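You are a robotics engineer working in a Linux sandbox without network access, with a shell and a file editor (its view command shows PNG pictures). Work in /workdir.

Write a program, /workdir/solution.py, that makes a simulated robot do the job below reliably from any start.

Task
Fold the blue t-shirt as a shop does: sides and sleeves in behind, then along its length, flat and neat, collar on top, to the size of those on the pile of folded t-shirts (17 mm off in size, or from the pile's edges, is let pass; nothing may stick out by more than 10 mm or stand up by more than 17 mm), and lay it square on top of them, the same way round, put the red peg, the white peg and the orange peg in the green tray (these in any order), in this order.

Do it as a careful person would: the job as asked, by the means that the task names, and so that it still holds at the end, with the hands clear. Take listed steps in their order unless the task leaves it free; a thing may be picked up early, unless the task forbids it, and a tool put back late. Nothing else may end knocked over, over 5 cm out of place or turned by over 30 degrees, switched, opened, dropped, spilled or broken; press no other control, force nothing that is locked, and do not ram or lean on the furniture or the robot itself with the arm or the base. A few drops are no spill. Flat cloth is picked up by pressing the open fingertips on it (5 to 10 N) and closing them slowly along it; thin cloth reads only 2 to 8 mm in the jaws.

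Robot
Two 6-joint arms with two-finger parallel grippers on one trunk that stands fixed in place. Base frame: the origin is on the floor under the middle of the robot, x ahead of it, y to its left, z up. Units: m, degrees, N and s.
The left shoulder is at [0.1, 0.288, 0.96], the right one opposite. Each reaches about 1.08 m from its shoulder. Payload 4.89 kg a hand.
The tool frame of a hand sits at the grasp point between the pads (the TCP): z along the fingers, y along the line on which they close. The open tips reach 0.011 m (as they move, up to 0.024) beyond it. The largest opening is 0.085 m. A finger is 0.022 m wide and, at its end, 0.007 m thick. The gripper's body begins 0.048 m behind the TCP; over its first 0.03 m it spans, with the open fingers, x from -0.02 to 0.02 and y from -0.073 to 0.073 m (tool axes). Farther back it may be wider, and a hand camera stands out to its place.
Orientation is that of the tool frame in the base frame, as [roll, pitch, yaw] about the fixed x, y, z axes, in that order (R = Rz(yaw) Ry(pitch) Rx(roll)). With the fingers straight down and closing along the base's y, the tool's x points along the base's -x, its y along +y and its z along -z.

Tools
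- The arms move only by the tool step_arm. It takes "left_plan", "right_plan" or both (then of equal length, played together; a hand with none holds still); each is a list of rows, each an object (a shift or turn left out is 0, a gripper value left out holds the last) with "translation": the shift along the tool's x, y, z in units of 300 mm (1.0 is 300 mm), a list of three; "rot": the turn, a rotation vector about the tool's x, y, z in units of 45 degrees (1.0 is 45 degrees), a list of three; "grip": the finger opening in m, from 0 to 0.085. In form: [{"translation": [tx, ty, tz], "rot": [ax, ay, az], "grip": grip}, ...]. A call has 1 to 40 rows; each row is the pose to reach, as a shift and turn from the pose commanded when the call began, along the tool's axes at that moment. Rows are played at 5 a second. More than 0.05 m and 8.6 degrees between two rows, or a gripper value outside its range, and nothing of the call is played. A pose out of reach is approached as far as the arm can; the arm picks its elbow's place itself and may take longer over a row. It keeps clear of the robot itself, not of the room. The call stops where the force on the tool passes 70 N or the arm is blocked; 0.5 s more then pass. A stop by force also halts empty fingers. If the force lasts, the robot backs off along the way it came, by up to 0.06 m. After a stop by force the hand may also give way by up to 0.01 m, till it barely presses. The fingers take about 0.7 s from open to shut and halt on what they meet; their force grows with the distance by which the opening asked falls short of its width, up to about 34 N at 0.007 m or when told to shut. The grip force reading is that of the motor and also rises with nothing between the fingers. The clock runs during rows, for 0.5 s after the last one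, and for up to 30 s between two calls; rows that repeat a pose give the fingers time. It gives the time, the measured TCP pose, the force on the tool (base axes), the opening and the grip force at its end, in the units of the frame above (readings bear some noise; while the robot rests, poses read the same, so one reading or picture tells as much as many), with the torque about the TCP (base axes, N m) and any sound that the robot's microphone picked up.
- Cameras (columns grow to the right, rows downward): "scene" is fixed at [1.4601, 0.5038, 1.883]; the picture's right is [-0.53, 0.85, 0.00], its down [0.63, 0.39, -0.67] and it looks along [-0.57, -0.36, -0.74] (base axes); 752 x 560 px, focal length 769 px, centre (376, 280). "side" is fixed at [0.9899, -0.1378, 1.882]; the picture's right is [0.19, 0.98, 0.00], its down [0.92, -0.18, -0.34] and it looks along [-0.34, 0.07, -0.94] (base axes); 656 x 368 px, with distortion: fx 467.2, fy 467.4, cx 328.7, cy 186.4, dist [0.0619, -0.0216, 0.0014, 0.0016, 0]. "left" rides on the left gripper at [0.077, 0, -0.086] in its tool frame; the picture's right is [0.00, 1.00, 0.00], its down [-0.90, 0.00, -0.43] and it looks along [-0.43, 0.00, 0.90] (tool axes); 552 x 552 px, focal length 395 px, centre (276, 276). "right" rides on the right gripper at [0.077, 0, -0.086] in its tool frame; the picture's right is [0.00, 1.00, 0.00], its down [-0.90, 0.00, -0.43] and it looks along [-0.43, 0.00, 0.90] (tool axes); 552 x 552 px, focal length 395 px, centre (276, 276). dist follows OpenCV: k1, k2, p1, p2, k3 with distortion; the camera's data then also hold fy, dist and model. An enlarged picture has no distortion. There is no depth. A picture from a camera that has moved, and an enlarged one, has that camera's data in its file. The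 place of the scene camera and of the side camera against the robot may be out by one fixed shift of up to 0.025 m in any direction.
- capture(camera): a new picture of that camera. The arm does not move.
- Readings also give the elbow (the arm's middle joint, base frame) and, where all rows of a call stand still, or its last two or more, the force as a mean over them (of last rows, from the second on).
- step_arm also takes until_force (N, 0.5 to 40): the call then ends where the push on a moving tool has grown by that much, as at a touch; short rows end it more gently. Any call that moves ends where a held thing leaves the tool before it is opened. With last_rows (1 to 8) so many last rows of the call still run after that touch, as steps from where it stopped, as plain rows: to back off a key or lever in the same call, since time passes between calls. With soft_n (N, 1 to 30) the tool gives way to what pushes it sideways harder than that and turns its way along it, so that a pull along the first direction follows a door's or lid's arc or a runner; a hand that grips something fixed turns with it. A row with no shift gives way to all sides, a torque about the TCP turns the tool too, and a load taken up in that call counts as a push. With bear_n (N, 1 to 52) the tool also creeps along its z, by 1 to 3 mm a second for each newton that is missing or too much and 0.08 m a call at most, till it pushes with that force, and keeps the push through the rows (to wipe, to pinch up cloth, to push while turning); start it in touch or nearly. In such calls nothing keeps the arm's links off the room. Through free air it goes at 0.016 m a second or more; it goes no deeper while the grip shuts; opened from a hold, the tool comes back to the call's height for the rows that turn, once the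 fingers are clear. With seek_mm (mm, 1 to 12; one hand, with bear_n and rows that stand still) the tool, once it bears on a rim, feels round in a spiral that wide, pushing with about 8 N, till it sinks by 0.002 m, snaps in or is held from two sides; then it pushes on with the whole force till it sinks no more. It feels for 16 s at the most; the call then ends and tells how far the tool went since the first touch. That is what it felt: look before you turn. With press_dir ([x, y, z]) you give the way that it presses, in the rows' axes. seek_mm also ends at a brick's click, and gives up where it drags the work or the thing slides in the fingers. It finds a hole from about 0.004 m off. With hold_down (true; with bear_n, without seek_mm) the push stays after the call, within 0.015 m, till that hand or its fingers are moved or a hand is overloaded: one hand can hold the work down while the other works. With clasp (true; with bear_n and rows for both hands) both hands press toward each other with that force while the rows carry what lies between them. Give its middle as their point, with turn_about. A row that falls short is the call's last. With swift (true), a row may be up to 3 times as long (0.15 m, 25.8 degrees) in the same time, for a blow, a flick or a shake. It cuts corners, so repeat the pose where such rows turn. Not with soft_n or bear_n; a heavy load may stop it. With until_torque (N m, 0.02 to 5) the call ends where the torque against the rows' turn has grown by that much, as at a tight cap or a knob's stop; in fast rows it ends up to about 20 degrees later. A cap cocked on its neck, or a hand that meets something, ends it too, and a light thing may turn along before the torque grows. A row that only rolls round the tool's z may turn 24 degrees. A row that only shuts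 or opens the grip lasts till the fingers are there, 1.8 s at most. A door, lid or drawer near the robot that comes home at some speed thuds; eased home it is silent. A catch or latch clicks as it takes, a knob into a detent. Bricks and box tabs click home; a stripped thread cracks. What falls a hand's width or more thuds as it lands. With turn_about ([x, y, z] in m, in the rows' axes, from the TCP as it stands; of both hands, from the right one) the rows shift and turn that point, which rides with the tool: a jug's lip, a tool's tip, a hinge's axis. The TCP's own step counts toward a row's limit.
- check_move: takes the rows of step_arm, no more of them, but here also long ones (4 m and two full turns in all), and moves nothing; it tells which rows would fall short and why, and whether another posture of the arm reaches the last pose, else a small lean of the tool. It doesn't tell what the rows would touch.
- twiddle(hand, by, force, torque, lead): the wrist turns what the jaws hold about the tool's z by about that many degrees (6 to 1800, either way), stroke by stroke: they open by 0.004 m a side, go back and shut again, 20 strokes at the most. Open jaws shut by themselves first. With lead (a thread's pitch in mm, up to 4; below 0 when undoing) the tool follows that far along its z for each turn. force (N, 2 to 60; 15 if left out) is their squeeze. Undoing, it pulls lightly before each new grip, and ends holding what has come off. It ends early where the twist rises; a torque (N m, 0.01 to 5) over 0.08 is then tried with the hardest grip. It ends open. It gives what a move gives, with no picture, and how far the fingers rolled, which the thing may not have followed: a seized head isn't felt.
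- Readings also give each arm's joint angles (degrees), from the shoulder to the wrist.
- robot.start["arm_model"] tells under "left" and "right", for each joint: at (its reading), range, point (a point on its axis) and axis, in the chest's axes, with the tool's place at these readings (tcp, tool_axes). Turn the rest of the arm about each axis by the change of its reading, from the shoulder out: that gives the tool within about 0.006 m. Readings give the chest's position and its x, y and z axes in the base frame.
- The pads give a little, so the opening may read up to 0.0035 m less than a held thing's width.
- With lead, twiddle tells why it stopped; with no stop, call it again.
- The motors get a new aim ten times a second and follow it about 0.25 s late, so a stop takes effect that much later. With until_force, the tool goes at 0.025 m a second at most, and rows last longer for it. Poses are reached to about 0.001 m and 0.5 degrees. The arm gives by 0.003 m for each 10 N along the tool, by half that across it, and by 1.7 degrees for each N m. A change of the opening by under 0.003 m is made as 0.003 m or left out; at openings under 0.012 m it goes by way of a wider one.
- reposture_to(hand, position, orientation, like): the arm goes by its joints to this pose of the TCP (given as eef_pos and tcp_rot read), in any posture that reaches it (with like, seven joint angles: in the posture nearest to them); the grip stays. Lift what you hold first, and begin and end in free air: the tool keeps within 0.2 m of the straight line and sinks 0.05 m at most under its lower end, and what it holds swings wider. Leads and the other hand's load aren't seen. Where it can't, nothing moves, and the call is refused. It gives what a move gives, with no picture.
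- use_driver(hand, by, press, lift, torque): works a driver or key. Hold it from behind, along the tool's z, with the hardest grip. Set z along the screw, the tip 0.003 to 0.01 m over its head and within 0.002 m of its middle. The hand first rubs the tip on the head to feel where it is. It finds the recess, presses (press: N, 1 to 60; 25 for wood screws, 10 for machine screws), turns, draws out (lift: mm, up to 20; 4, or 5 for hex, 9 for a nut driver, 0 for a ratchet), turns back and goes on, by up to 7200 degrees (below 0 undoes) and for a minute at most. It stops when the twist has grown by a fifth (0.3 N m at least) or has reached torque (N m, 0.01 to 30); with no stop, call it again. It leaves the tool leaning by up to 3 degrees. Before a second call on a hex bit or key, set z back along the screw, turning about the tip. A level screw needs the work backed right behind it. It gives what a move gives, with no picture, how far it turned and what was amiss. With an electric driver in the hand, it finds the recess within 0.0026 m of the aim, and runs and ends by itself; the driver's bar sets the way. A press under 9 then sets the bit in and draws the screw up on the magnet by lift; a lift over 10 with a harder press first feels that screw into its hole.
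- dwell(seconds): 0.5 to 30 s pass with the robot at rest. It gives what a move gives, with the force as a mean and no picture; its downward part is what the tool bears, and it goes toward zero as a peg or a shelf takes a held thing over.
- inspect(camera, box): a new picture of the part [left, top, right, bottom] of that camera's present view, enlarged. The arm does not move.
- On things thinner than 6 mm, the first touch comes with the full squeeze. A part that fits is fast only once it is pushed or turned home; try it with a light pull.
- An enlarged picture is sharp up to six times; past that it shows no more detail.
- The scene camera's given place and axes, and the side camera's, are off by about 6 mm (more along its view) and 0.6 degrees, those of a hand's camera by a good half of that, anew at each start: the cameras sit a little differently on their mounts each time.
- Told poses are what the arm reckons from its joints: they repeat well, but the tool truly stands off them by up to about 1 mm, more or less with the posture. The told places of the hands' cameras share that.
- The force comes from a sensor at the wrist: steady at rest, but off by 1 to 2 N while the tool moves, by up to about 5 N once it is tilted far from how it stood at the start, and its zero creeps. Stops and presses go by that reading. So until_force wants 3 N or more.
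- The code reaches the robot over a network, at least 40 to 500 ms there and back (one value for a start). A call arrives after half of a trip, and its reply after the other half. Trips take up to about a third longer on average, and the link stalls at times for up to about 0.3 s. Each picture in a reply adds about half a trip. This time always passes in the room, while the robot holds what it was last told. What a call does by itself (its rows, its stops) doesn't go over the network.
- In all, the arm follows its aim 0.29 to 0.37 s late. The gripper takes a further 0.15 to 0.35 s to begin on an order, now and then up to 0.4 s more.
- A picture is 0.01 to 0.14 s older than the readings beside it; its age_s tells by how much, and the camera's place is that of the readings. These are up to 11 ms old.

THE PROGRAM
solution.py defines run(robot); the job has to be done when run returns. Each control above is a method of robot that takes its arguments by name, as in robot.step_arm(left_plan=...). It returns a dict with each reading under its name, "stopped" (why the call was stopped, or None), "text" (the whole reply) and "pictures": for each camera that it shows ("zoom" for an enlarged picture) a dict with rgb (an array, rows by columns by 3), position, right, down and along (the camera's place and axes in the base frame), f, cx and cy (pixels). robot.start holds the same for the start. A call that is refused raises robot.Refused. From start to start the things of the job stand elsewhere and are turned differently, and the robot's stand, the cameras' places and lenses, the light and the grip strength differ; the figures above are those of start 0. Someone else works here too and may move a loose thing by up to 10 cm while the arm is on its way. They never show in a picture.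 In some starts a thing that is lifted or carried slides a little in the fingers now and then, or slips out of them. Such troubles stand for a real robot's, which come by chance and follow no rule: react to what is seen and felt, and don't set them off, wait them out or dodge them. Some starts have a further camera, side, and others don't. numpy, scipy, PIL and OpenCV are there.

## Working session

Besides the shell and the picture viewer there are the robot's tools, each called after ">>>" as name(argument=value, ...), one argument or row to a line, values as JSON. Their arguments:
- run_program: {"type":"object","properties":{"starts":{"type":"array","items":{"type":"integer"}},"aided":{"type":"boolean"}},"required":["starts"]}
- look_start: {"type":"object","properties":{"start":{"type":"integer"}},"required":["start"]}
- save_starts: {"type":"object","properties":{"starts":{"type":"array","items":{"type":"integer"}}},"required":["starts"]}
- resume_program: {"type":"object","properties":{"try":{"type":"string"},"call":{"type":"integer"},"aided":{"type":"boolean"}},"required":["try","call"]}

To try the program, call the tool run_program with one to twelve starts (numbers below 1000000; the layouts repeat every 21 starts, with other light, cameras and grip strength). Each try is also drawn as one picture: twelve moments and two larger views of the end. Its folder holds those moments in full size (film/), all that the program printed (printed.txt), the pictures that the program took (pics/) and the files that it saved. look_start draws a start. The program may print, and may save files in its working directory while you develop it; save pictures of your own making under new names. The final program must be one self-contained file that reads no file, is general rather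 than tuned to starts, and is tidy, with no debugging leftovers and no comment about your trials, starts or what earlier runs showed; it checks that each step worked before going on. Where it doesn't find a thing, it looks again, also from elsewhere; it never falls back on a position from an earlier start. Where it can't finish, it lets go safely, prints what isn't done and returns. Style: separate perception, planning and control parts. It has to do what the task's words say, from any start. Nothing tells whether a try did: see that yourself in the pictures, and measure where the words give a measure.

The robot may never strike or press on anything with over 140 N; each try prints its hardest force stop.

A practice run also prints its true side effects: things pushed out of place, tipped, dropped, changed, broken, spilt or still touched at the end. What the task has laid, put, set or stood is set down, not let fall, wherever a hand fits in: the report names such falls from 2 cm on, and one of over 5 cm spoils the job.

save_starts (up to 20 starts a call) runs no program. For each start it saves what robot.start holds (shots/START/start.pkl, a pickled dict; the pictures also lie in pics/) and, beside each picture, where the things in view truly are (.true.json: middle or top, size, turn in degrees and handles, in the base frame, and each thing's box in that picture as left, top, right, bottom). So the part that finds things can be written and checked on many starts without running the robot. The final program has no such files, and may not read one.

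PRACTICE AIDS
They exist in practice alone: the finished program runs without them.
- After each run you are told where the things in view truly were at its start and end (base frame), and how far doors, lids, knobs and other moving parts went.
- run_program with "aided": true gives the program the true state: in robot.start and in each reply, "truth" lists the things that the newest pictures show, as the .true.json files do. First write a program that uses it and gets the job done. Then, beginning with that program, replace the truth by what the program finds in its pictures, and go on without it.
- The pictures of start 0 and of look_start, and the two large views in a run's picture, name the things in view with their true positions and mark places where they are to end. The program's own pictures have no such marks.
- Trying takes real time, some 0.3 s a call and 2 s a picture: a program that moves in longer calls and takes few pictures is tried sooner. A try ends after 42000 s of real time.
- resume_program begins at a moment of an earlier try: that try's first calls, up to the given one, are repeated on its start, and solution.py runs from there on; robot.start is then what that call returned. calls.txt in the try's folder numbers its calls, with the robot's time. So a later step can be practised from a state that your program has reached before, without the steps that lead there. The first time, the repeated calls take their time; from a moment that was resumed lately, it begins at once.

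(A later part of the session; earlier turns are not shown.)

```bash
cd /workdir && sed -n 140,168p runs/030_start90/log.txt | cut -c1-260; grep -nE "w0\.00(0[0-9]*|1[0-9]*) |w0\.0 " runs/030*/log.txt runs/029*/log.txt | cut -c1-230 | head -60
```

```text
#122 t228+3.0 6r R2042 | l [0.735 0.11  1.201] [ 0  1 -6] F[ 0.1  0.  -0.7] w0.0851  
#123 PIC left state
   fit [0.794 0.107] -139.7 1 0.66
   side 0.001 83 0.309
#124 t232+4.0 8r R2046 | l [ 0.833 -0.027  0.802] [41  0  0] F[-0.2 -0.3 -0.4] w0.0403 | r [ 0.635 -0.25   0.803] [-140    0    0] F[-0.2  0.4  0.1] w0.0395  
#125 t236+3.8 3r R2069 | l [ 0.833 -0.027  0.746] [41  0  0] F[-0.4  0.6  2.6] w0.0403 | r [ 0.635 -0.249  0.747] [-140    0    0] F[0.2 0.1 0.3] w0.0395  
#126 t237+1.9 1r R2092 | l [ 0.833 -0.027  0.745] [41  0  0] F[-1.7  1.1  9.3] w0.0407 | r [ 0.635 -0.249  0.743] [-140    0    0] F[0.  0.7 2.1] w0.0395  
#127 t238+0.9 1r R2104 | r [ 0.635 -0.249  0.743] [-140    0    0] F[-0.4  0.4  4.4] w0.0399  
#128 t239+1.0 1r R2114 | r [ 0.635 -0.249  0.742] [-140    0    0] F[-1.   0.3  6.9] w0.0399  
#129 t245+5.8 1r R2201 | l [ 0.834 -0.027  0.747] [41  0  0] F[ 0.8 -0.4 11. ] w0.0046 | r [ 0.635 -0.25   0.744] [-140    0    0] F[-2.1 -0.8 11.6] w0.0011  
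   thin pinch {'right': 0.0011}
#130 t247+1.8 2r R2231 | r [ 0.635 -0.249  0.747] [-140    0    0] F[-0.4  0.4 -0.3] w0.0509  
#131 t248+1.2 2r R2250 | r [ 0.635 -0.25   0.76 ] [-140    0    0] F[-0.2  0.5 -0.9] w0.0505  
#132 t249+1.3 1r R2270 | r [ 0.637 -0.25   0.746] [-140    0    0] F[-0.2  0.   0.3] w0.0509  
#133 t250+1.0 1r R2286 | r [ 0.637 -0.25   0.741] [-140    0    0] F[-0.3  0.2  0.1] w0.0509  
#134 t251+1.0 1r R2300 | r [ 0.637 -0.25   0.741] [-140    0    0] F[-2.7 -0.6  6.6] w0.0509  
#135 t253+1.8 1r R2328 | r [ 0.637 -0.25   0.744] [-140    0    0] F[-1.4  0.2  4.9] w0.0015 stopped in row 1 (right hand): the held thing left the tool; the commanded pose is now the measured one 
#136 t254+1.0 1r R2345 | r [ 0.637 -0.25   0.744] [-140    0    0] F[-2.6 -0.3  4.3] w0.0015  
#137 t257+2.7 10r R2383 | l [0.782 0.054 1.196] [90 30  0] F[0.3 0.6 0. ] w0.0034 | r [ 0.782 -0.275  1.189] [-90  30   0] F[ 0.   1.  -0.6] w0.0011  
TROUBLE Trouble('the t-shirt slipped out of the fingers') ['spread', 'lay_by_side', 'carry']
#138 PIC scene trouble
#139 t259+2.0 5r R2409 | r [ 0.508 -0.525  1.062] [-27   4   0] F[-0.4  0.6 -0.4] w0.0011 stopped in row 5 (left hand): the held thing left the tool; the commanded pose is now the measured one 
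TROUBLE Trouble('an arm was stopped on its way: stopped in row 5 (left hand): the held thing left the tool; the commanded pose is now the measured one') ['spread', 'hang_out', 'send', 'travel']
#140 PIC scene trouble
#141 t261+2.2 5r R2427 | l [0.734 0.111 1.203] [-1  1 -6] F[-0.2 -0.4 -0.4] w0.0851  
#142 PIC left state
#143 t264+2.9 8r R2456 | l [0.66  0.802 1.199] [ 0 -9  0] F[-0.4  0.6 -0.6] w0.0851 | r [0.66  0.002 1.199] [ 0 -5  2] F[0.  1.1 0. ] w0.0851  
#144 PIC left scan
#145 PIC right scan
runs/030_start86/log.txt:102:#89 t157+1.8 1r R1007 | l [0.767 0.035 0.93 ] [-49  46 -53] F[0.6 0.6 2.5] w0.0  
runs/030_start87/log.txt:131:#111 t224+1.9 1r R1920 | l [0.964 0.251 0.747] [89  0 -6] F[-2.   0.   7.8] w0.0032 | r [ 0.969 -0.112  0.752] [-91   1  34] F[-0.4 -1.3  4.8] w0.0016  
runs/030_start87/log.txt:132:#112 t227+2.8 9r R1954 | l [0.835 0.236 1.187] [90 30  0] F[ 0.2  0.9 -0.6] w0.0032 | r [ 0.833 -0.095  1.187] [-90  30   0] F[ 1.7  0.1 -0.7] w0.0016  
runs/030_start87/log.txt:133:#113 t230+3.1 11r R1985 | l [0.836 0.276 1.187] [90 30  0] F[-0.4 -1.1 -0.4] w0.0032 | r [ 0.832 -0.134  1.188] [-90  30   0] F[ 2.1  1.7 -0.8] w0.0016 stopped in row 11 (left hand): the force on the t
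runs/030_start87/log.txt:136:#115 t233+3.2 8r R2015 | l [1.097 0.271 1.161] [90 55 -6] F[0.5 0.7 0.3] w0.0032 | r [ 1.085 -0.133  1.159] [-90  60  15] F[3.1 0.8 1.2] w0.0016  
runs/030_start87/log.txt:137:#116 t238+4.4 17r R2066 | l [0.688 0.271 0.756] [90 38 -1] F[ 0.7  0.2 -0.5] w0.0032 | r [ 0.688 -0.133  0.755] [-90  38   0] F[2.8 1.5 0.3] w0.0016  
runs/030_start87/log.txt:266:#217 t472+3.2 8r R3961 | l [1.098 0.266 1.16 ] [90 55 -6] F[ 0.6  0.5 -0.6] w0.0037 | r [ 1.083 -0.126  1.16 ] [-90  60  15] F[3.1 0.3 1.3] w0.0016  
runs/030_start87/log.txt:267:#218 t476+4.5 17r R3987 | l [0.687 0.266 0.756] [90 38  0] F[1.3 0.7 0.4] w0.0037 | r [ 0.689 -0.127  0.756] [-90  38   0] F[2.2 1.5 0.2] w0.0016  
runs/030_start88/log.txt:80:#69 t117+2.3 1r R756 | l [0.755 0.007 0.95 ] [-31  60 -36] F[ 1.9 -5.  -3.8] w0.0  
runs/030_start90/log.txt:149:#129 t245+5.8 1r R2201 | l [ 0.834 -0.027  0.747] [41  0  0] F[ 0.8 -0.4 11. ] w0.0046 | r [ 0.635 -0.25   0.744] [-140    0    0] F[-2.1 -0.8 11.6] w0.0011  
runs/030_start90/log.txt:156:#135 t253+1.8 1r R2328 | r [ 0.637 -0.25   0.744] [-140    0    0] F[-1.4  0.2  4.9] w0.0015 stopped in row 1 (right hand): the held thing left the tool; the commanded pose is now the measured one 
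runs/030_start90/log.txt:157:#136 t254+1.0 1r R2345 | r [ 0.637 -0.25   0.744] [-140    0    0] F[-2.6 -0.3  4.3] w0.0015  
runs/030_start90/log.txt:158:#137 t257+2.7 10r R2383 | l [0.782 0.054 1.196] [90 30  0] F[0.3 0.6 0. ] w0.0034 | r [ 0.782 -0.275  1.189] [-90  30   0] F[ 0.   1.  -0.6] w0.0011  
runs/030_start90/log.txt:161:#139 t259+2.0 5r R2409 | r [ 0.508 -0.525  1.062] [-27   4   0] F[-0.4  0.6 -0.4] w0.0011 stopped in row 5 (left hand): the held thing left the tool; the commanded pose is now the measured one 
runs/030_start92/log.txt:102:#89 t174+2.1 1r R1061 | l [ 0.769 -0.005  0.959] [-31  60 -36] F[-2.7 -0.6  2.8] w0.0018  
runs/030_start93/log.txt:225:#190 t423+3.7 1r R3572 | r [ 0.786 -0.011  0.866] [29 61 34] F[ 2.4 -5.9 -1.6] w0.0  
runs/030_start95/log.txt:131:#111 t215+5.8 1r R2184 | l [0.947 0.316 0.747] [92  0  0] F[-0.6 -0.2  8.5] w0.0041 | r [ 0.968 -0.053  0.752] [-98   5  34] F[-1.7  0.5  8.3] w0.0015  
runs/030_start95/log.txt:132:#112 t218+2.7 9r R2218 | l [0.834 0.288 1.189] [90 30  0] F[ 1.6  0.1 -0.5] w0.0036 | r [ 0.833 -0.043  1.187] [-90  30   0] F[-1.  -0.6 -1.5] w0.0015  
runs/030_start95/log.txt:133:#113 t220+2.7 11r R2246 | l [0.834 0.323 1.189] [90 30  0] F[ 1.6 -1.4 -1.1] w0.0036 | r [ 0.834 -0.079  1.187] [-90  30   0] F[-0.7  1.6 -0.5] w0.0015 stopped in row 10 (right hand): the force on the 
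runs/030_start95/log.txt:136:#115 t223+2.8 8r R2275 | l [1.097 0.319 1.161] [90 53 -4] F[ 2.4 -0.3 -1. ] w0.0036 | r [ 1.068 -0.077  1.161] [-90  59  18] F[-1.4  1.   0.1] w0.0015  
runs/030_start95/log.txt:137:#116 t227+4.3 17r R2320 | l [0.688 0.319 0.756] [90 38  0] F[ 2.  -0.9 -0.2] w0.0036 | r [ 0.688 -0.077  0.756] [-90  38   0] F[-0.3  1.4  0.1] w0.0015  
runs/029_start67/log.txt:105:#88 t161+5.8 1r R2487 | l [0.761 0.369 0.747] [111   0   0] F[-1.5  0.6  9.7] w0.004 | r [0.892 0.055 0.75 ] [-79  -6  36] F[-2.8 -1.   4.7] w0.0016  
runs/029_start67/log.txt:106:#89 t164+2.7 9r R2551 | l [0.789 0.336 1.187] [90 30  0] F[ 0.3  0.1 -0.4] w0.0032 | r [0.791 0.007 1.186] [-90  30   0] F[ 2.6 -0.1 -1.8] w0.0016  
runs/029_start67/log.txt:107:#90 t167+2.8 11r R2604 | l [0.789 0.373 1.186] [90 30  0] F[ 0.2 -2.2 -0.4] w0.0032 | r [ 0.79  -0.029  1.186] [-90  30   0] F[ 2.6  2.3 -1.2] w0.0016 stopped in row 11 (right hand): the force on the t
runs/029_start67/log.txt:110:#92 t169+2.8 8r R2645 | l [1.055 0.37  1.16 ] [90 40 -1] F[ 1.1 -1.1 -0.7] w0.0032 | r [ 1.05  -0.028  1.162] [-90  58  20] F[ 3.3  1.  -2.3] w0.0016  
runs/029_start67/log.txt:111:#93 t174+4.2 17r R2716 | l [0.645 0.368 0.757] [90 38  0] F[ 1.6 -1.3  0. ] w0.0032 | r [ 0.648 -0.03   0.756] [-90  38   0] F[ 3.2  1.1 -0.7] w0.0016  
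runs/029_start67/log.txt:124:#104 t198+2.6 9r R3011 | l [0.79  0.337 1.19 ] [90 30  0] F[ 0.8  0.6 -0.7] w0.0024 | r [0.79  0.009 1.186] [-90  30   0] F[ 2.6 -0.3 -1.5] w0.0016  
runs/029_start67/log.txt:128:#107 t204+2.9 8r R3086 | l [1.056 0.371 1.16 ] [90 40 -1] F[ 0.4 -0.4 -0.4] w0.0024 | r [ 1.05  -0.03   1.161] [-90  58  20] F[ 3.7 -0.2 -1.9] w0.0016  
runs/029_start67/log.txt:129:#108 t208+4.2 17r R3151 | l [0.646 0.369 0.757] [90 38  0] F[ 1.8 -0.7  0.2] w0.0024 | r [ 0.647 -0.029  0.756] [-90  38   0] F[ 3.4  0.6 -1.2] w0.0016  
runs/029_start67/log.txt:292:#229 t446+1.8 1r R5614 | l [0.868 0.321 0.747] [96  0  0] F[-2.3  0.2 10.2] w0.0036 | r [ 0.919 -0.024  0.749] [-84  -2  26] F[-2.6 -1.1  6.7] w0.0016  
runs/029_start67/log.txt:293:#230 t449+2.6 9r R5642 | l [0.79  0.338 1.19 ] [90 30  0] F[ 0.   0.6 -1. ] w0.0032 | r [0.79  0.006 1.19 ] [-90  30   0] F[ 2.6 -0.6 -0.8] w0.0016  
runs/029_start67/log.txt:294:#231 t452+2.4 11r R5664 | l [0.79  0.365 1.19 ] [90 30  0] F[ 0.4 -1.9 -0.8] w0.0032 | r [ 0.79  -0.023  1.189] [-90  30   0] F[ 2.3  1.9 -0.6] w0.0016 stopped in row 9 (left hand): the force on the to
runs/029_start67/log.txt:297:#233 t454+2.7 8r R5695 | l [1.055 0.363 1.16 ] [90 41 -1] F[ 0.3 -0.7 -0.6] w0.0032 | r [ 1.047 -0.02   1.161] [-90  58  21] F[ 3.1  0.3 -1.3] w0.0016  
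runs/029_start67/log.txt:298:#234 t459+4.4 17r R5743 | l [0.645 0.364 0.757] [90 38  0] F[ 1.2 -1.2  0.2] w0.0032 | r [ 0.647 -0.021  0.756] [-90  38   0] F[ 2.8  1.1 -0.3] w0.0016  
runs/029_start67/log.txt:600:#465 t946+1.7 1r R8945 | l [0.881 0.374 0.745] [97  0  0] F[-1.2  0.3  9.1] w0.0027 | r [0.925 0.013 0.75 ] [-88  -1  34] F[-3.  -0.7  6.3] w0.0016  
runs/029_start67/log.txt:601:#466 t950+3.3 8r R8982 | l [0.79  0.344 1.126] [90 30  0] F[ 0.3  0.5 -0.1] w0.0027 | r [ 0.79  -0.     1.127] [-90  30   0] F[ 2.5 -0.3 -0.5] w0.0016  
runs/029_start67/log.txt:602:#467 t953+2.8 11r R9012 | l [0.789 0.384 1.126] [90 30  0] F[ 0.4 -1.3  0. ] w0.0027 | r [ 0.79  -0.039  1.127] [-90  30   0] F[ 2.5  1.8 -0.7] w0.0016 stopped in row 11 (left hand): the force on the t
runs/029_start67/log.txt:605:#469 t955+2.4 6r R9038 | l [0.995 0.379 1.101] [90 30  0] F[ 0.5 -1.  -0.2] w0.0027 | r [ 0.995 -0.038  1.101] [-90  39   7] F[ 2.5  0.9 -1. ] w0.0016  
runs/029_start67/log.txt:606:#470 t959+3.9 15r R9082 | l [0.647 0.381 0.756] [90 38  0] F[ 0.7 -0.6  0.3] w0.0027 | r [ 0.646 -0.039  0.756] [-90  38   0] F[ 3.9  1.  -0.5] w0.0016  
runs/029_start69/log.txt:182:#158 t279+5.7 1r R3172 | r [0.754 0.038 0.881] [33 59 38] F[-1.2  0.2  5.6] w0.0  
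runs/029_start78/log.txt:285:#240 t455+1.8 1r R6047 | r [ 0.755 -0.037  0.909] [28 62 33] F[ 3.1 -5.2 -0.3] w0.0  
runs/029_start79/log.txt:110:#96 t166+1.9 1r R1984 | l [ 0.757 -0.01   0.955] [-80  12 -69] F[ 0.6 -2.5 -1. ] w0.0  
runs/029_start79/log.txt:298:#249 t445+1.6 1r R5900 | l [ 0.884 -0.22   0.921] [-38  55 -44] F[-0.5 -1.5 -1. ] w0.0  
runs/029_start83/log.txt:335:#268 t535+5.8 1r R6682 | l [0.825 0.1   0.747] [98  0  0] F[-0.3 -1.3  8.7] w0.0 | r [ 0.874 -0.258  0.746] [-82   0   0] F[-0.3  0.9  8.4] w0.0048  
runs/029_start83/log.txt:519:#410 t809+3.7 10r R8605 | l [0.779 0.055 1.19 ] [90 30  0] F[ 0.8 -0.1 -0.2] w0.0019 | r [ 0.78  -0.275  1.19 ] [-90  30   0] F[-0.4  0.9  0.5] w0.0036  
runs/029_start83/log.txt:520:#411 t811+1.9 11r R8618 | l [0.779 0.073 1.19 ] [90 30  0] F[ 0.  -1.9  0.2] w0.0019 | r [ 0.779 -0.293  1.19 ] [-90  30   0] F[-0.5  3.6  1.3] w0.0036 stopped in row 6 (left hand): the force on the to
runs/029_start83/log.txt:523:#413 t813+2.7 8r R8639 | l [1.043 0.07  1.159] [ 90  51 -14] F[-0.1 -1.4  0.5] w0.0019 | r [ 1.043 -0.29   1.159] [-90  39   2] F[-1.   2.3  0.4] w0.0036  
runs/029_start83/log.txt:524:#414 t818+4.2 17r R8671 | l [0.632 0.072 0.756] [90 38  0] F[ 0.9 -1.6  0. ] w0.0019 | r [ 0.633 -0.289  0.756] [-90  38   0] F[1.3 2.4 1.2] w0.0036  
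runs/029_start83/log.txt:594:#470 t928+1.8 1r R9366 | l [0.737 0.01  0.934] [-30  60 -35] F[-0.8 -0.4  1.6] w0.0016  
runs/029_start83/log.txt:605:#480 t942+1.9 1r R9456 | l [0.725 0.009 0.944] [-64  31 -62] F[-0.4 -0.2  2.6] w0.0016  
runs/029_start83/log.txt:616:#490 t956+2.0 1r R9549 | l [0.698 0.029 0.953] [-17  67 -21] F[-0.8 -0.2  1.7] w0.0  
runs/029_start83/log.txt:649:#518 t1009+2.7 8r R9943 | l [1.043 0.086 1.16 ] [ 90  50 -13] F[-0.4 -0.4  1. ] w0.0 | r [ 1.043 -0.305  1.16 ] [-90  39   2] F[0.5 1.4 0.6] w0.0032  
```

```bash
cd /workdir && n=$(grep -n "the_tray" runs/030_start87/log.txt | head -1 | cut -d: -f1); tail -n +$n runs/030_start87/log.txt | cut -c1-200 | head -130; cat runs/030_start87/printed.txt | tail -20
```

```text
#352 PIC right the_tray
   found tray [ 0.732 -0.44 ] -90.0
#353 t774+2.4 4r R5363 | l [0.778 0.449 0.912] [  0 -13   0] F[-0.6 -0.4 -0.1] w0.0851  
#354 PIC left the_red_peg
   found red peg [0.725 0.451] -2.5
#355 t777+2.7 2r R5366 | l [0.725 0.451 0.79 ] [-2  0  0] F[-0.5  0.2 -0.1] w0.04  
#356 t780+2.8 3r R5369 | l [0.726 0.451 0.745] [-2  0  0] F[-0.3  0.6  0. ] w0.04  
#357 t782+2.4 1r R5373 | l [0.726 0.451 0.745] [-2  0  0] F[-0.5  0.3  0.1] w0.0152  
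#358 t786+3.4 11r R5379 | l [ 0.713 -0.001  0.759] [0 0 0] F[-0.5  0.6 -0.3] w0.0152  
#359 t788+1.8 1r R5382 | l [ 0.713 -0.     0.745] [0 0 0] F[-0.4 -0.2  0.7] w0.0152 stopped in row 1 (left hand): the force on the tool changed by as much as was asked; the commanded pose now li 
#360 t789+1.6 1r R5384 | l [ 0.713 -0.     0.745] [0 0 0] F[-0.5  0.1  0.6] w0.0255  
#361 t791+1.6 3r R5385 | l [ 0.713 -0.     0.795] [0 0 0] F[-0.2 -0.3 -1.1] w0.0255  
#362 t794+3.0 9r R5388 | r [ 0.784 -0.44   0.93 ] [  0 -12   0] F[-1.6 -0.5 -1.6] w0.0849  
#363 PIC right the_tray
   found tray [ 0.733 -0.44 ] -90.0
#364 t796+2.5 5r R5391 | r [0.763 0.    0.909] [  0 -12   0] F[-0.1 -0.6 -0.3] w0.0849  
#365 PIC right the_red_peg
   found red peg [0.71  0.001] 0.0
#366 t799+2.8 2r R5395 | r [ 0.711 -0.001  0.79 ] [0 0 0] F[ 0.8 -0.9 -0.4] w0.04  
#367 t802+2.9 3r R5398 | r [ 0.711 -0.001  0.745] [0 0 0] F[-0.5 -1.4 -0.8] w0.04  
#368 t804+2.0 1r R5400 | r [ 0.711 -0.001  0.745] [0 0 0] F[-0.6 -1.2 -0.5] w0.0147  
#369 t807+3.4 12r R5408 | r [ 0.759 -0.442  0.792] [-90   0   0] F[-0.4 -0.3 -0.4] w0.0147  
#370 t810+3.0 3r R5413 | r [ 0.758 -0.441  0.749] [-90   0   0] F[ 0.1 -0.4  0.6] w0.0147 stopped in row 3 (right hand): the force on the tool changed by as much as was asked; the commanded pose now l
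#371 t812+1.6 1r R5416 | r [ 0.758 -0.441  0.749] [-90   0   0] F[-0.2 -0.7  0.2] w0.0253  
#372 t814+1.6 3r R5418 | r [ 0.759 -0.441  0.799] [-90   0   0] F[-0.1 -1.  -0.7] w0.0255  
#373 t816+2.2 6r R5420 | r [ 0.786 -0.441  0.931] [  0 -12   0] F[-1.6 -0.8 -0.7] w0.0849  
#374 PIC right the_tray
   found tray [ 0.736 -0.439] -90.0
#375 t818+1.7 1r R5423 | r [ 0.811 -0.442  0.912] [  0 -12   0] F[-1.   0.  -0.9] w0.0849  
#376 PIC right the_red_peg
   found red peg [ 0.765 -0.436] -88.8
#377 t821+3.5 5r R5426  
#378 t823+1.8 4r R5428 | r [ 0.791 -0.439  0.93 ] [  0 -12   0] F[ 0.4  0.6 -0.7] w0.0849  
#379 PIC right the_tray
   found tray [ 0.737 -0.44 ] -90.0
#380 t825+2.4 4r R5431 | l [0.755 0.502 0.911] [  0 -12   0] F[-1.2 -0.2 -0.4] w0.0851  
#381 PIC left the_white_peg
   found white peg [0.703 0.503] 0.0
#382 t829+3.6 2r R5435 | l [0.702 0.503 0.789] [0 0 0] F[-0.5  0.   0. ] w0.0405  
#383 t832+2.8 3r R5438 | l [0.703 0.503 0.744] [0 0 0] F[-0.5  0.2  0.2] w0.0405  
#384 t834+2.4 1r R5442 | l [0.703 0.503 0.744] [0 0 0] F[-0.7  0.4 -0.2] w0.0147  
#385 t838+4.4 12r R5449 | l [0.712 0.    0.758] [0 0 0] F[-0.7  0.1 -0.7] w0.0147  
#386 t841+2.5 1r R5452 | l [ 0.711 -0.     0.744] [0 0 0] F[-0.3 -0.2  2.2] w0.0147  
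#387 t842+1.6 1r R5454 | l [ 0.711 -0.     0.744] [0 0 0] F[-1.  -1.2  2.1] w0.0253  
#388 t844+1.7 3r R5455 | l [ 0.711 -0.001  0.793] [0 0 0] F[-0.3  0.1 -1.5] w0.0255  
#389 t847+2.9 9r R5458 | r [ 0.79 -0.44  0.93] [  0 -12   0] F[-1.1 -1.1 -1. ] w0.0849  
#390 PIC right the_tray
   found tray [ 0.736 -0.44 ] -90.0
#391 t850+2.8 5r R5462 | r [0.766 0.    0.912] [  0 -12   0] F[-0.4 -1.6 -0.8] w0.0849  
#392 PIC right the_white_peg
   found white peg [0.708 0.   ] 0.0
#393 t853+2.8 2r R5465 | r [ 0.709 -0.001  0.79 ] [0 0 0] F[ 0.1 -0.3 -0.5] w0.0407  
#394 t856+2.8 3r R5468 | r [ 0.71  -0.     0.745] [0 0 0] F[ 0.3 -0.8 -1.3] w0.0407  
#395 t858+2.0 1r R5470 | r [ 0.71  -0.     0.745] [0 0 0] F[ 0.2 -0.6 -1.2] w0.0147  
#396 t861+3.4 12r R5476 | r [ 0.711 -0.441  0.793] [-90   0   0] F[-0.1 -0.7 -0.3] w0.0147  
#397 t864+3.1 3r R5480 | r [ 0.712 -0.441  0.749] [-90   0   0] F[-0.2 -1.3  1. ] w0.0147 stopped in row 3 (right hand): the force on the tool changed by as much as was asked; the commanded pose now l
#398 t866+1.6 1r R5482 | r [ 0.712 -0.441  0.749] [-90   0   0] F[ 0.1 -1.2  0.4] w0.0255  
#399 t867+1.6 3r R5484 | r [ 0.711 -0.441  0.799] [-90   0   0] F[-0.4 -1.3 -1.8] w0.0255  
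#400 t869+2.2 6r R5485 | r [ 0.789 -0.44   0.931] [  0 -12   0] F[-0.4 -1.5 -0.1] w0.0849  
#401 PIC right the_tray
   found tray [ 0.736 -0.44 ] -90.0
#402 t871+1.7 1r R5488 | r [ 0.766 -0.44   0.912] [  0 -12   0] F[-0.1 -1.  -0.3] w0.0849  
#403 PIC right the_white_peg
   found white peg [ 0.714 -0.436] -90.0
#404 t874+3.3 4r R5491  
#405 t877+2.8 4r R5494 | r [ 0.79  -0.439  0.931] [  0 -12   0] F[-0.8 -1.  -1.3] w0.0849  
#406 PIC right the_tray
   found tray [ 0.736 -0.44 ] -90.0
#407 t880+3.0 4r R5498 | l [0.756 0.553 0.912] [  0 -12   0] F[-0.6 -0.6 -0.6] w0.0851  
#408 PIC left the_orange_peg
   found orange peg [0.703 0.555] 0.0
#409 t883+2.8 2r R5500 | l [0.702 0.555 0.791] [0 0 0] F[-0.6  0.2 -0.1] w0.04  
#410 t886+2.7 3r R5503 | l [0.701 0.555 0.746] [0 0 0] F[-0.2  0.2  0.3] w0.04  
#411 t887+1.6 1r R5505 | l [0.701 0.555 0.746] [0 0 0] F[-0.3 -0.1  0.1] w0.0147  
#412 t892+4.6 13r R5511 | l [0.712 0.001 0.757] [0 0 0] F[-0.5  0.1 -0.3] w0.0147  
#413 t894+1.8 1r R5514 | l [0.711 0.001 0.745] [0 0 0] F[0.  0.3 0.7] w0.0147 stopped in row 1 (left hand): the force on the tool changed by as much as was asked; the commanded pose now li 
#414 t896+2.4 1r R5516 | l [0.711 0.001 0.745] [0 0 0] F[-0.4  0.3  0.1] w0.0253  
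#415 t898+1.7 3r R5518 | l [0.711 0.    0.795] [0 0 0] F[-0.3  0.1 -1.2] w0.0253  
#416 t900+2.7 8r R5522 | r [ 0.789 -0.438  0.929] [  0 -12  -1] F[-1.1 -2.  -0.3] w0.0849  
#417 PIC right the_tray
   found tray [ 0.736 -0.44 ] -90.0
#418 t904+3.5 5r R5526 | r [0.762 0.001 0.908] [  0 -12  -1] F[ 0.3 -1.  -0.6] w0.0849  
#419 PIC right the_orange_peg
   found orange peg [0.709 0.002] 0.0
#420 t908+3.8 2r R5531 | r [0.71  0.002 0.791] [0 0 0] F[ 1.2 -0.8 -0.1] w0.0405  
#421 t911+2.8 3r R5533 | r [0.71  0.002 0.746] [0 0 0] F[ 0.9 -0.5  0.3] w0.0405  
#422 t912+1.8 1r R5535 | r [0.71  0.002 0.746] [0 0 0] F[ 1.2 -0.6 -0.3] w0.0152  
#423 t916+3.5 12r R5541 | r [ 0.736 -0.44   0.792] [-90   0   0] F[ 0.2 -0.5 -1.1] w0.0152  
#424 t919+2.7 3r R5546 | r [ 0.738 -0.44   0.758] [-90   0   0] F[ 0.5 -1.3  1.1] w0.0152 stopped in row 3 (right hand): the force on the tool changed by as much as was asked; the commanded pose now l
#425 t920+1.6 1r R5548 | r [ 0.737 -0.44   0.758] [-90   0   0] F[ 0.2 -1.3 -0.6] w0.0253  
#426 t922+1.6 3r R5550 | r [ 0.737 -0.44   0.808] [-90   0   0] F[ 0.7 -0.8 -1. ] w0.0253  
#427 t924+2.2 6r R5552 | r [ 0.789 -0.441  0.931] [  0 -12   0] F[-0.2 -1.2 -1.1] w0.0851  
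#428 PIC right the_tray
   found tray [ 0.736 -0.44 ] -90.0
#429 t926+1.7 1r R5555 | r [ 0.791 -0.439  0.912] [  0 -12   0] F[ 0.  -1.  -0.9] w0.0851  
#430 PIC right the_orange_peg
   found orange peg [ 0.742 -0.49 ] -90.0
   slide peg orange -0.03
#431 t928+2.7 2r R5558 | r [ 0.738 -0.49   0.798] [0 0 0] F[ 1.6 -1.4  0.1] w0.0405  
#432 t930+1.4 4r R5560 | r [ 0.738 -0.49   0.796] [0 0 0] F[ 0.8 -0.2 -1. ] w0.04 stopped in row 1 (right hand): the force on the tool changed by as much as was asked; the commanded pose now l 
#433 t933+3.2 11r R5566 | r [ 0.709 -0.491  0.793] [0 0 0] F[ 2.1 -0.4  3.9] w0.0405  
#434 t935+1.7 3r R5568 | r [ 0.708 -0.491  0.841] [0 0 0] F[ 0.6  0.1 -0.1] w0.0405  
#435 t937+2.1 2r R5570 | r [ 0.79  -0.44   0.931] [  0 -12   0] F[-0.5 -1.4 -0.3] w0.0851  
#436 PIC right the_tray
   found tray [ 0.735 -0.439] -90.0
#437 t939+1.9 1r R5573 | r [ 0.765 -0.49   0.912] [  0 -12   0] F[-0.7 -1.2 -1.4] w0.0851  
#438 PIC right the_orange_peg
   found orange peg [ 0.714 -0.48 ] -90.0
#439 t942+2.8 6r R5576 | r [ 0.714 -0.48   0.791] [-90   0   0] F[ 0.4 -1.8  0.3] w0.04  
#440 t944+2.8 3r R5579 | r [ 0.714 -0.481  0.746] [-90   0   0] F[-0.4 -0.7  2.9] w0.04  
#441 t947+2.4 1r R5585 | r [ 0.714 -0.48   0.748] [-90   0   0] F[-0.9 -0.5  7. ] w0.0152  
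#442 t948+1.6 3r R5589 | r [ 0.734 -0.439  0.793] [-90   0   0] F[ 0.  -0.6 -0.6] w0.0152  
#443 t951+3.1 3r R5594 | r [ 0.734 -0.439  0.749] [-90   0   0] F[ 0.2 -0.5  0.8] w0.0147 stopped in row 3 (right hand): the force on the tool changed by as much as was asked; the commanded pose now l
#444 t953+1.6 1r R5596 | r [ 0.734 -0.439  0.749] [-90   0   0] F[ 0.4 -0.9  0.4] w0.0253  
#445 t955+1.7 3r R5598 | r [ 0.734 -0.439  0.8  ] [-90   0   0] F[ 0.8 -0.4 -0.4] w0.0253  
#446 t957+2.2 6r R5600 | r [ 0.789 -0.438  0.931] [  0 -12   0] F[-0.1 -1.1 -0.6] w0.0851  
#447 PIC right the_tray
   found tray [ 0.736 -0.438] -90.0
#448 t959+1.7 1r R5602 | r [ 0.788 -0.439  0.912] [  0 -12   0] F[-0.4 -1.3 -0.5] w0.0851  
#449 PIC right the_orange_peg
   found orange peg [ 0.736 -0.441] -90.0
#450 t961+2.6 4r R5605  
```

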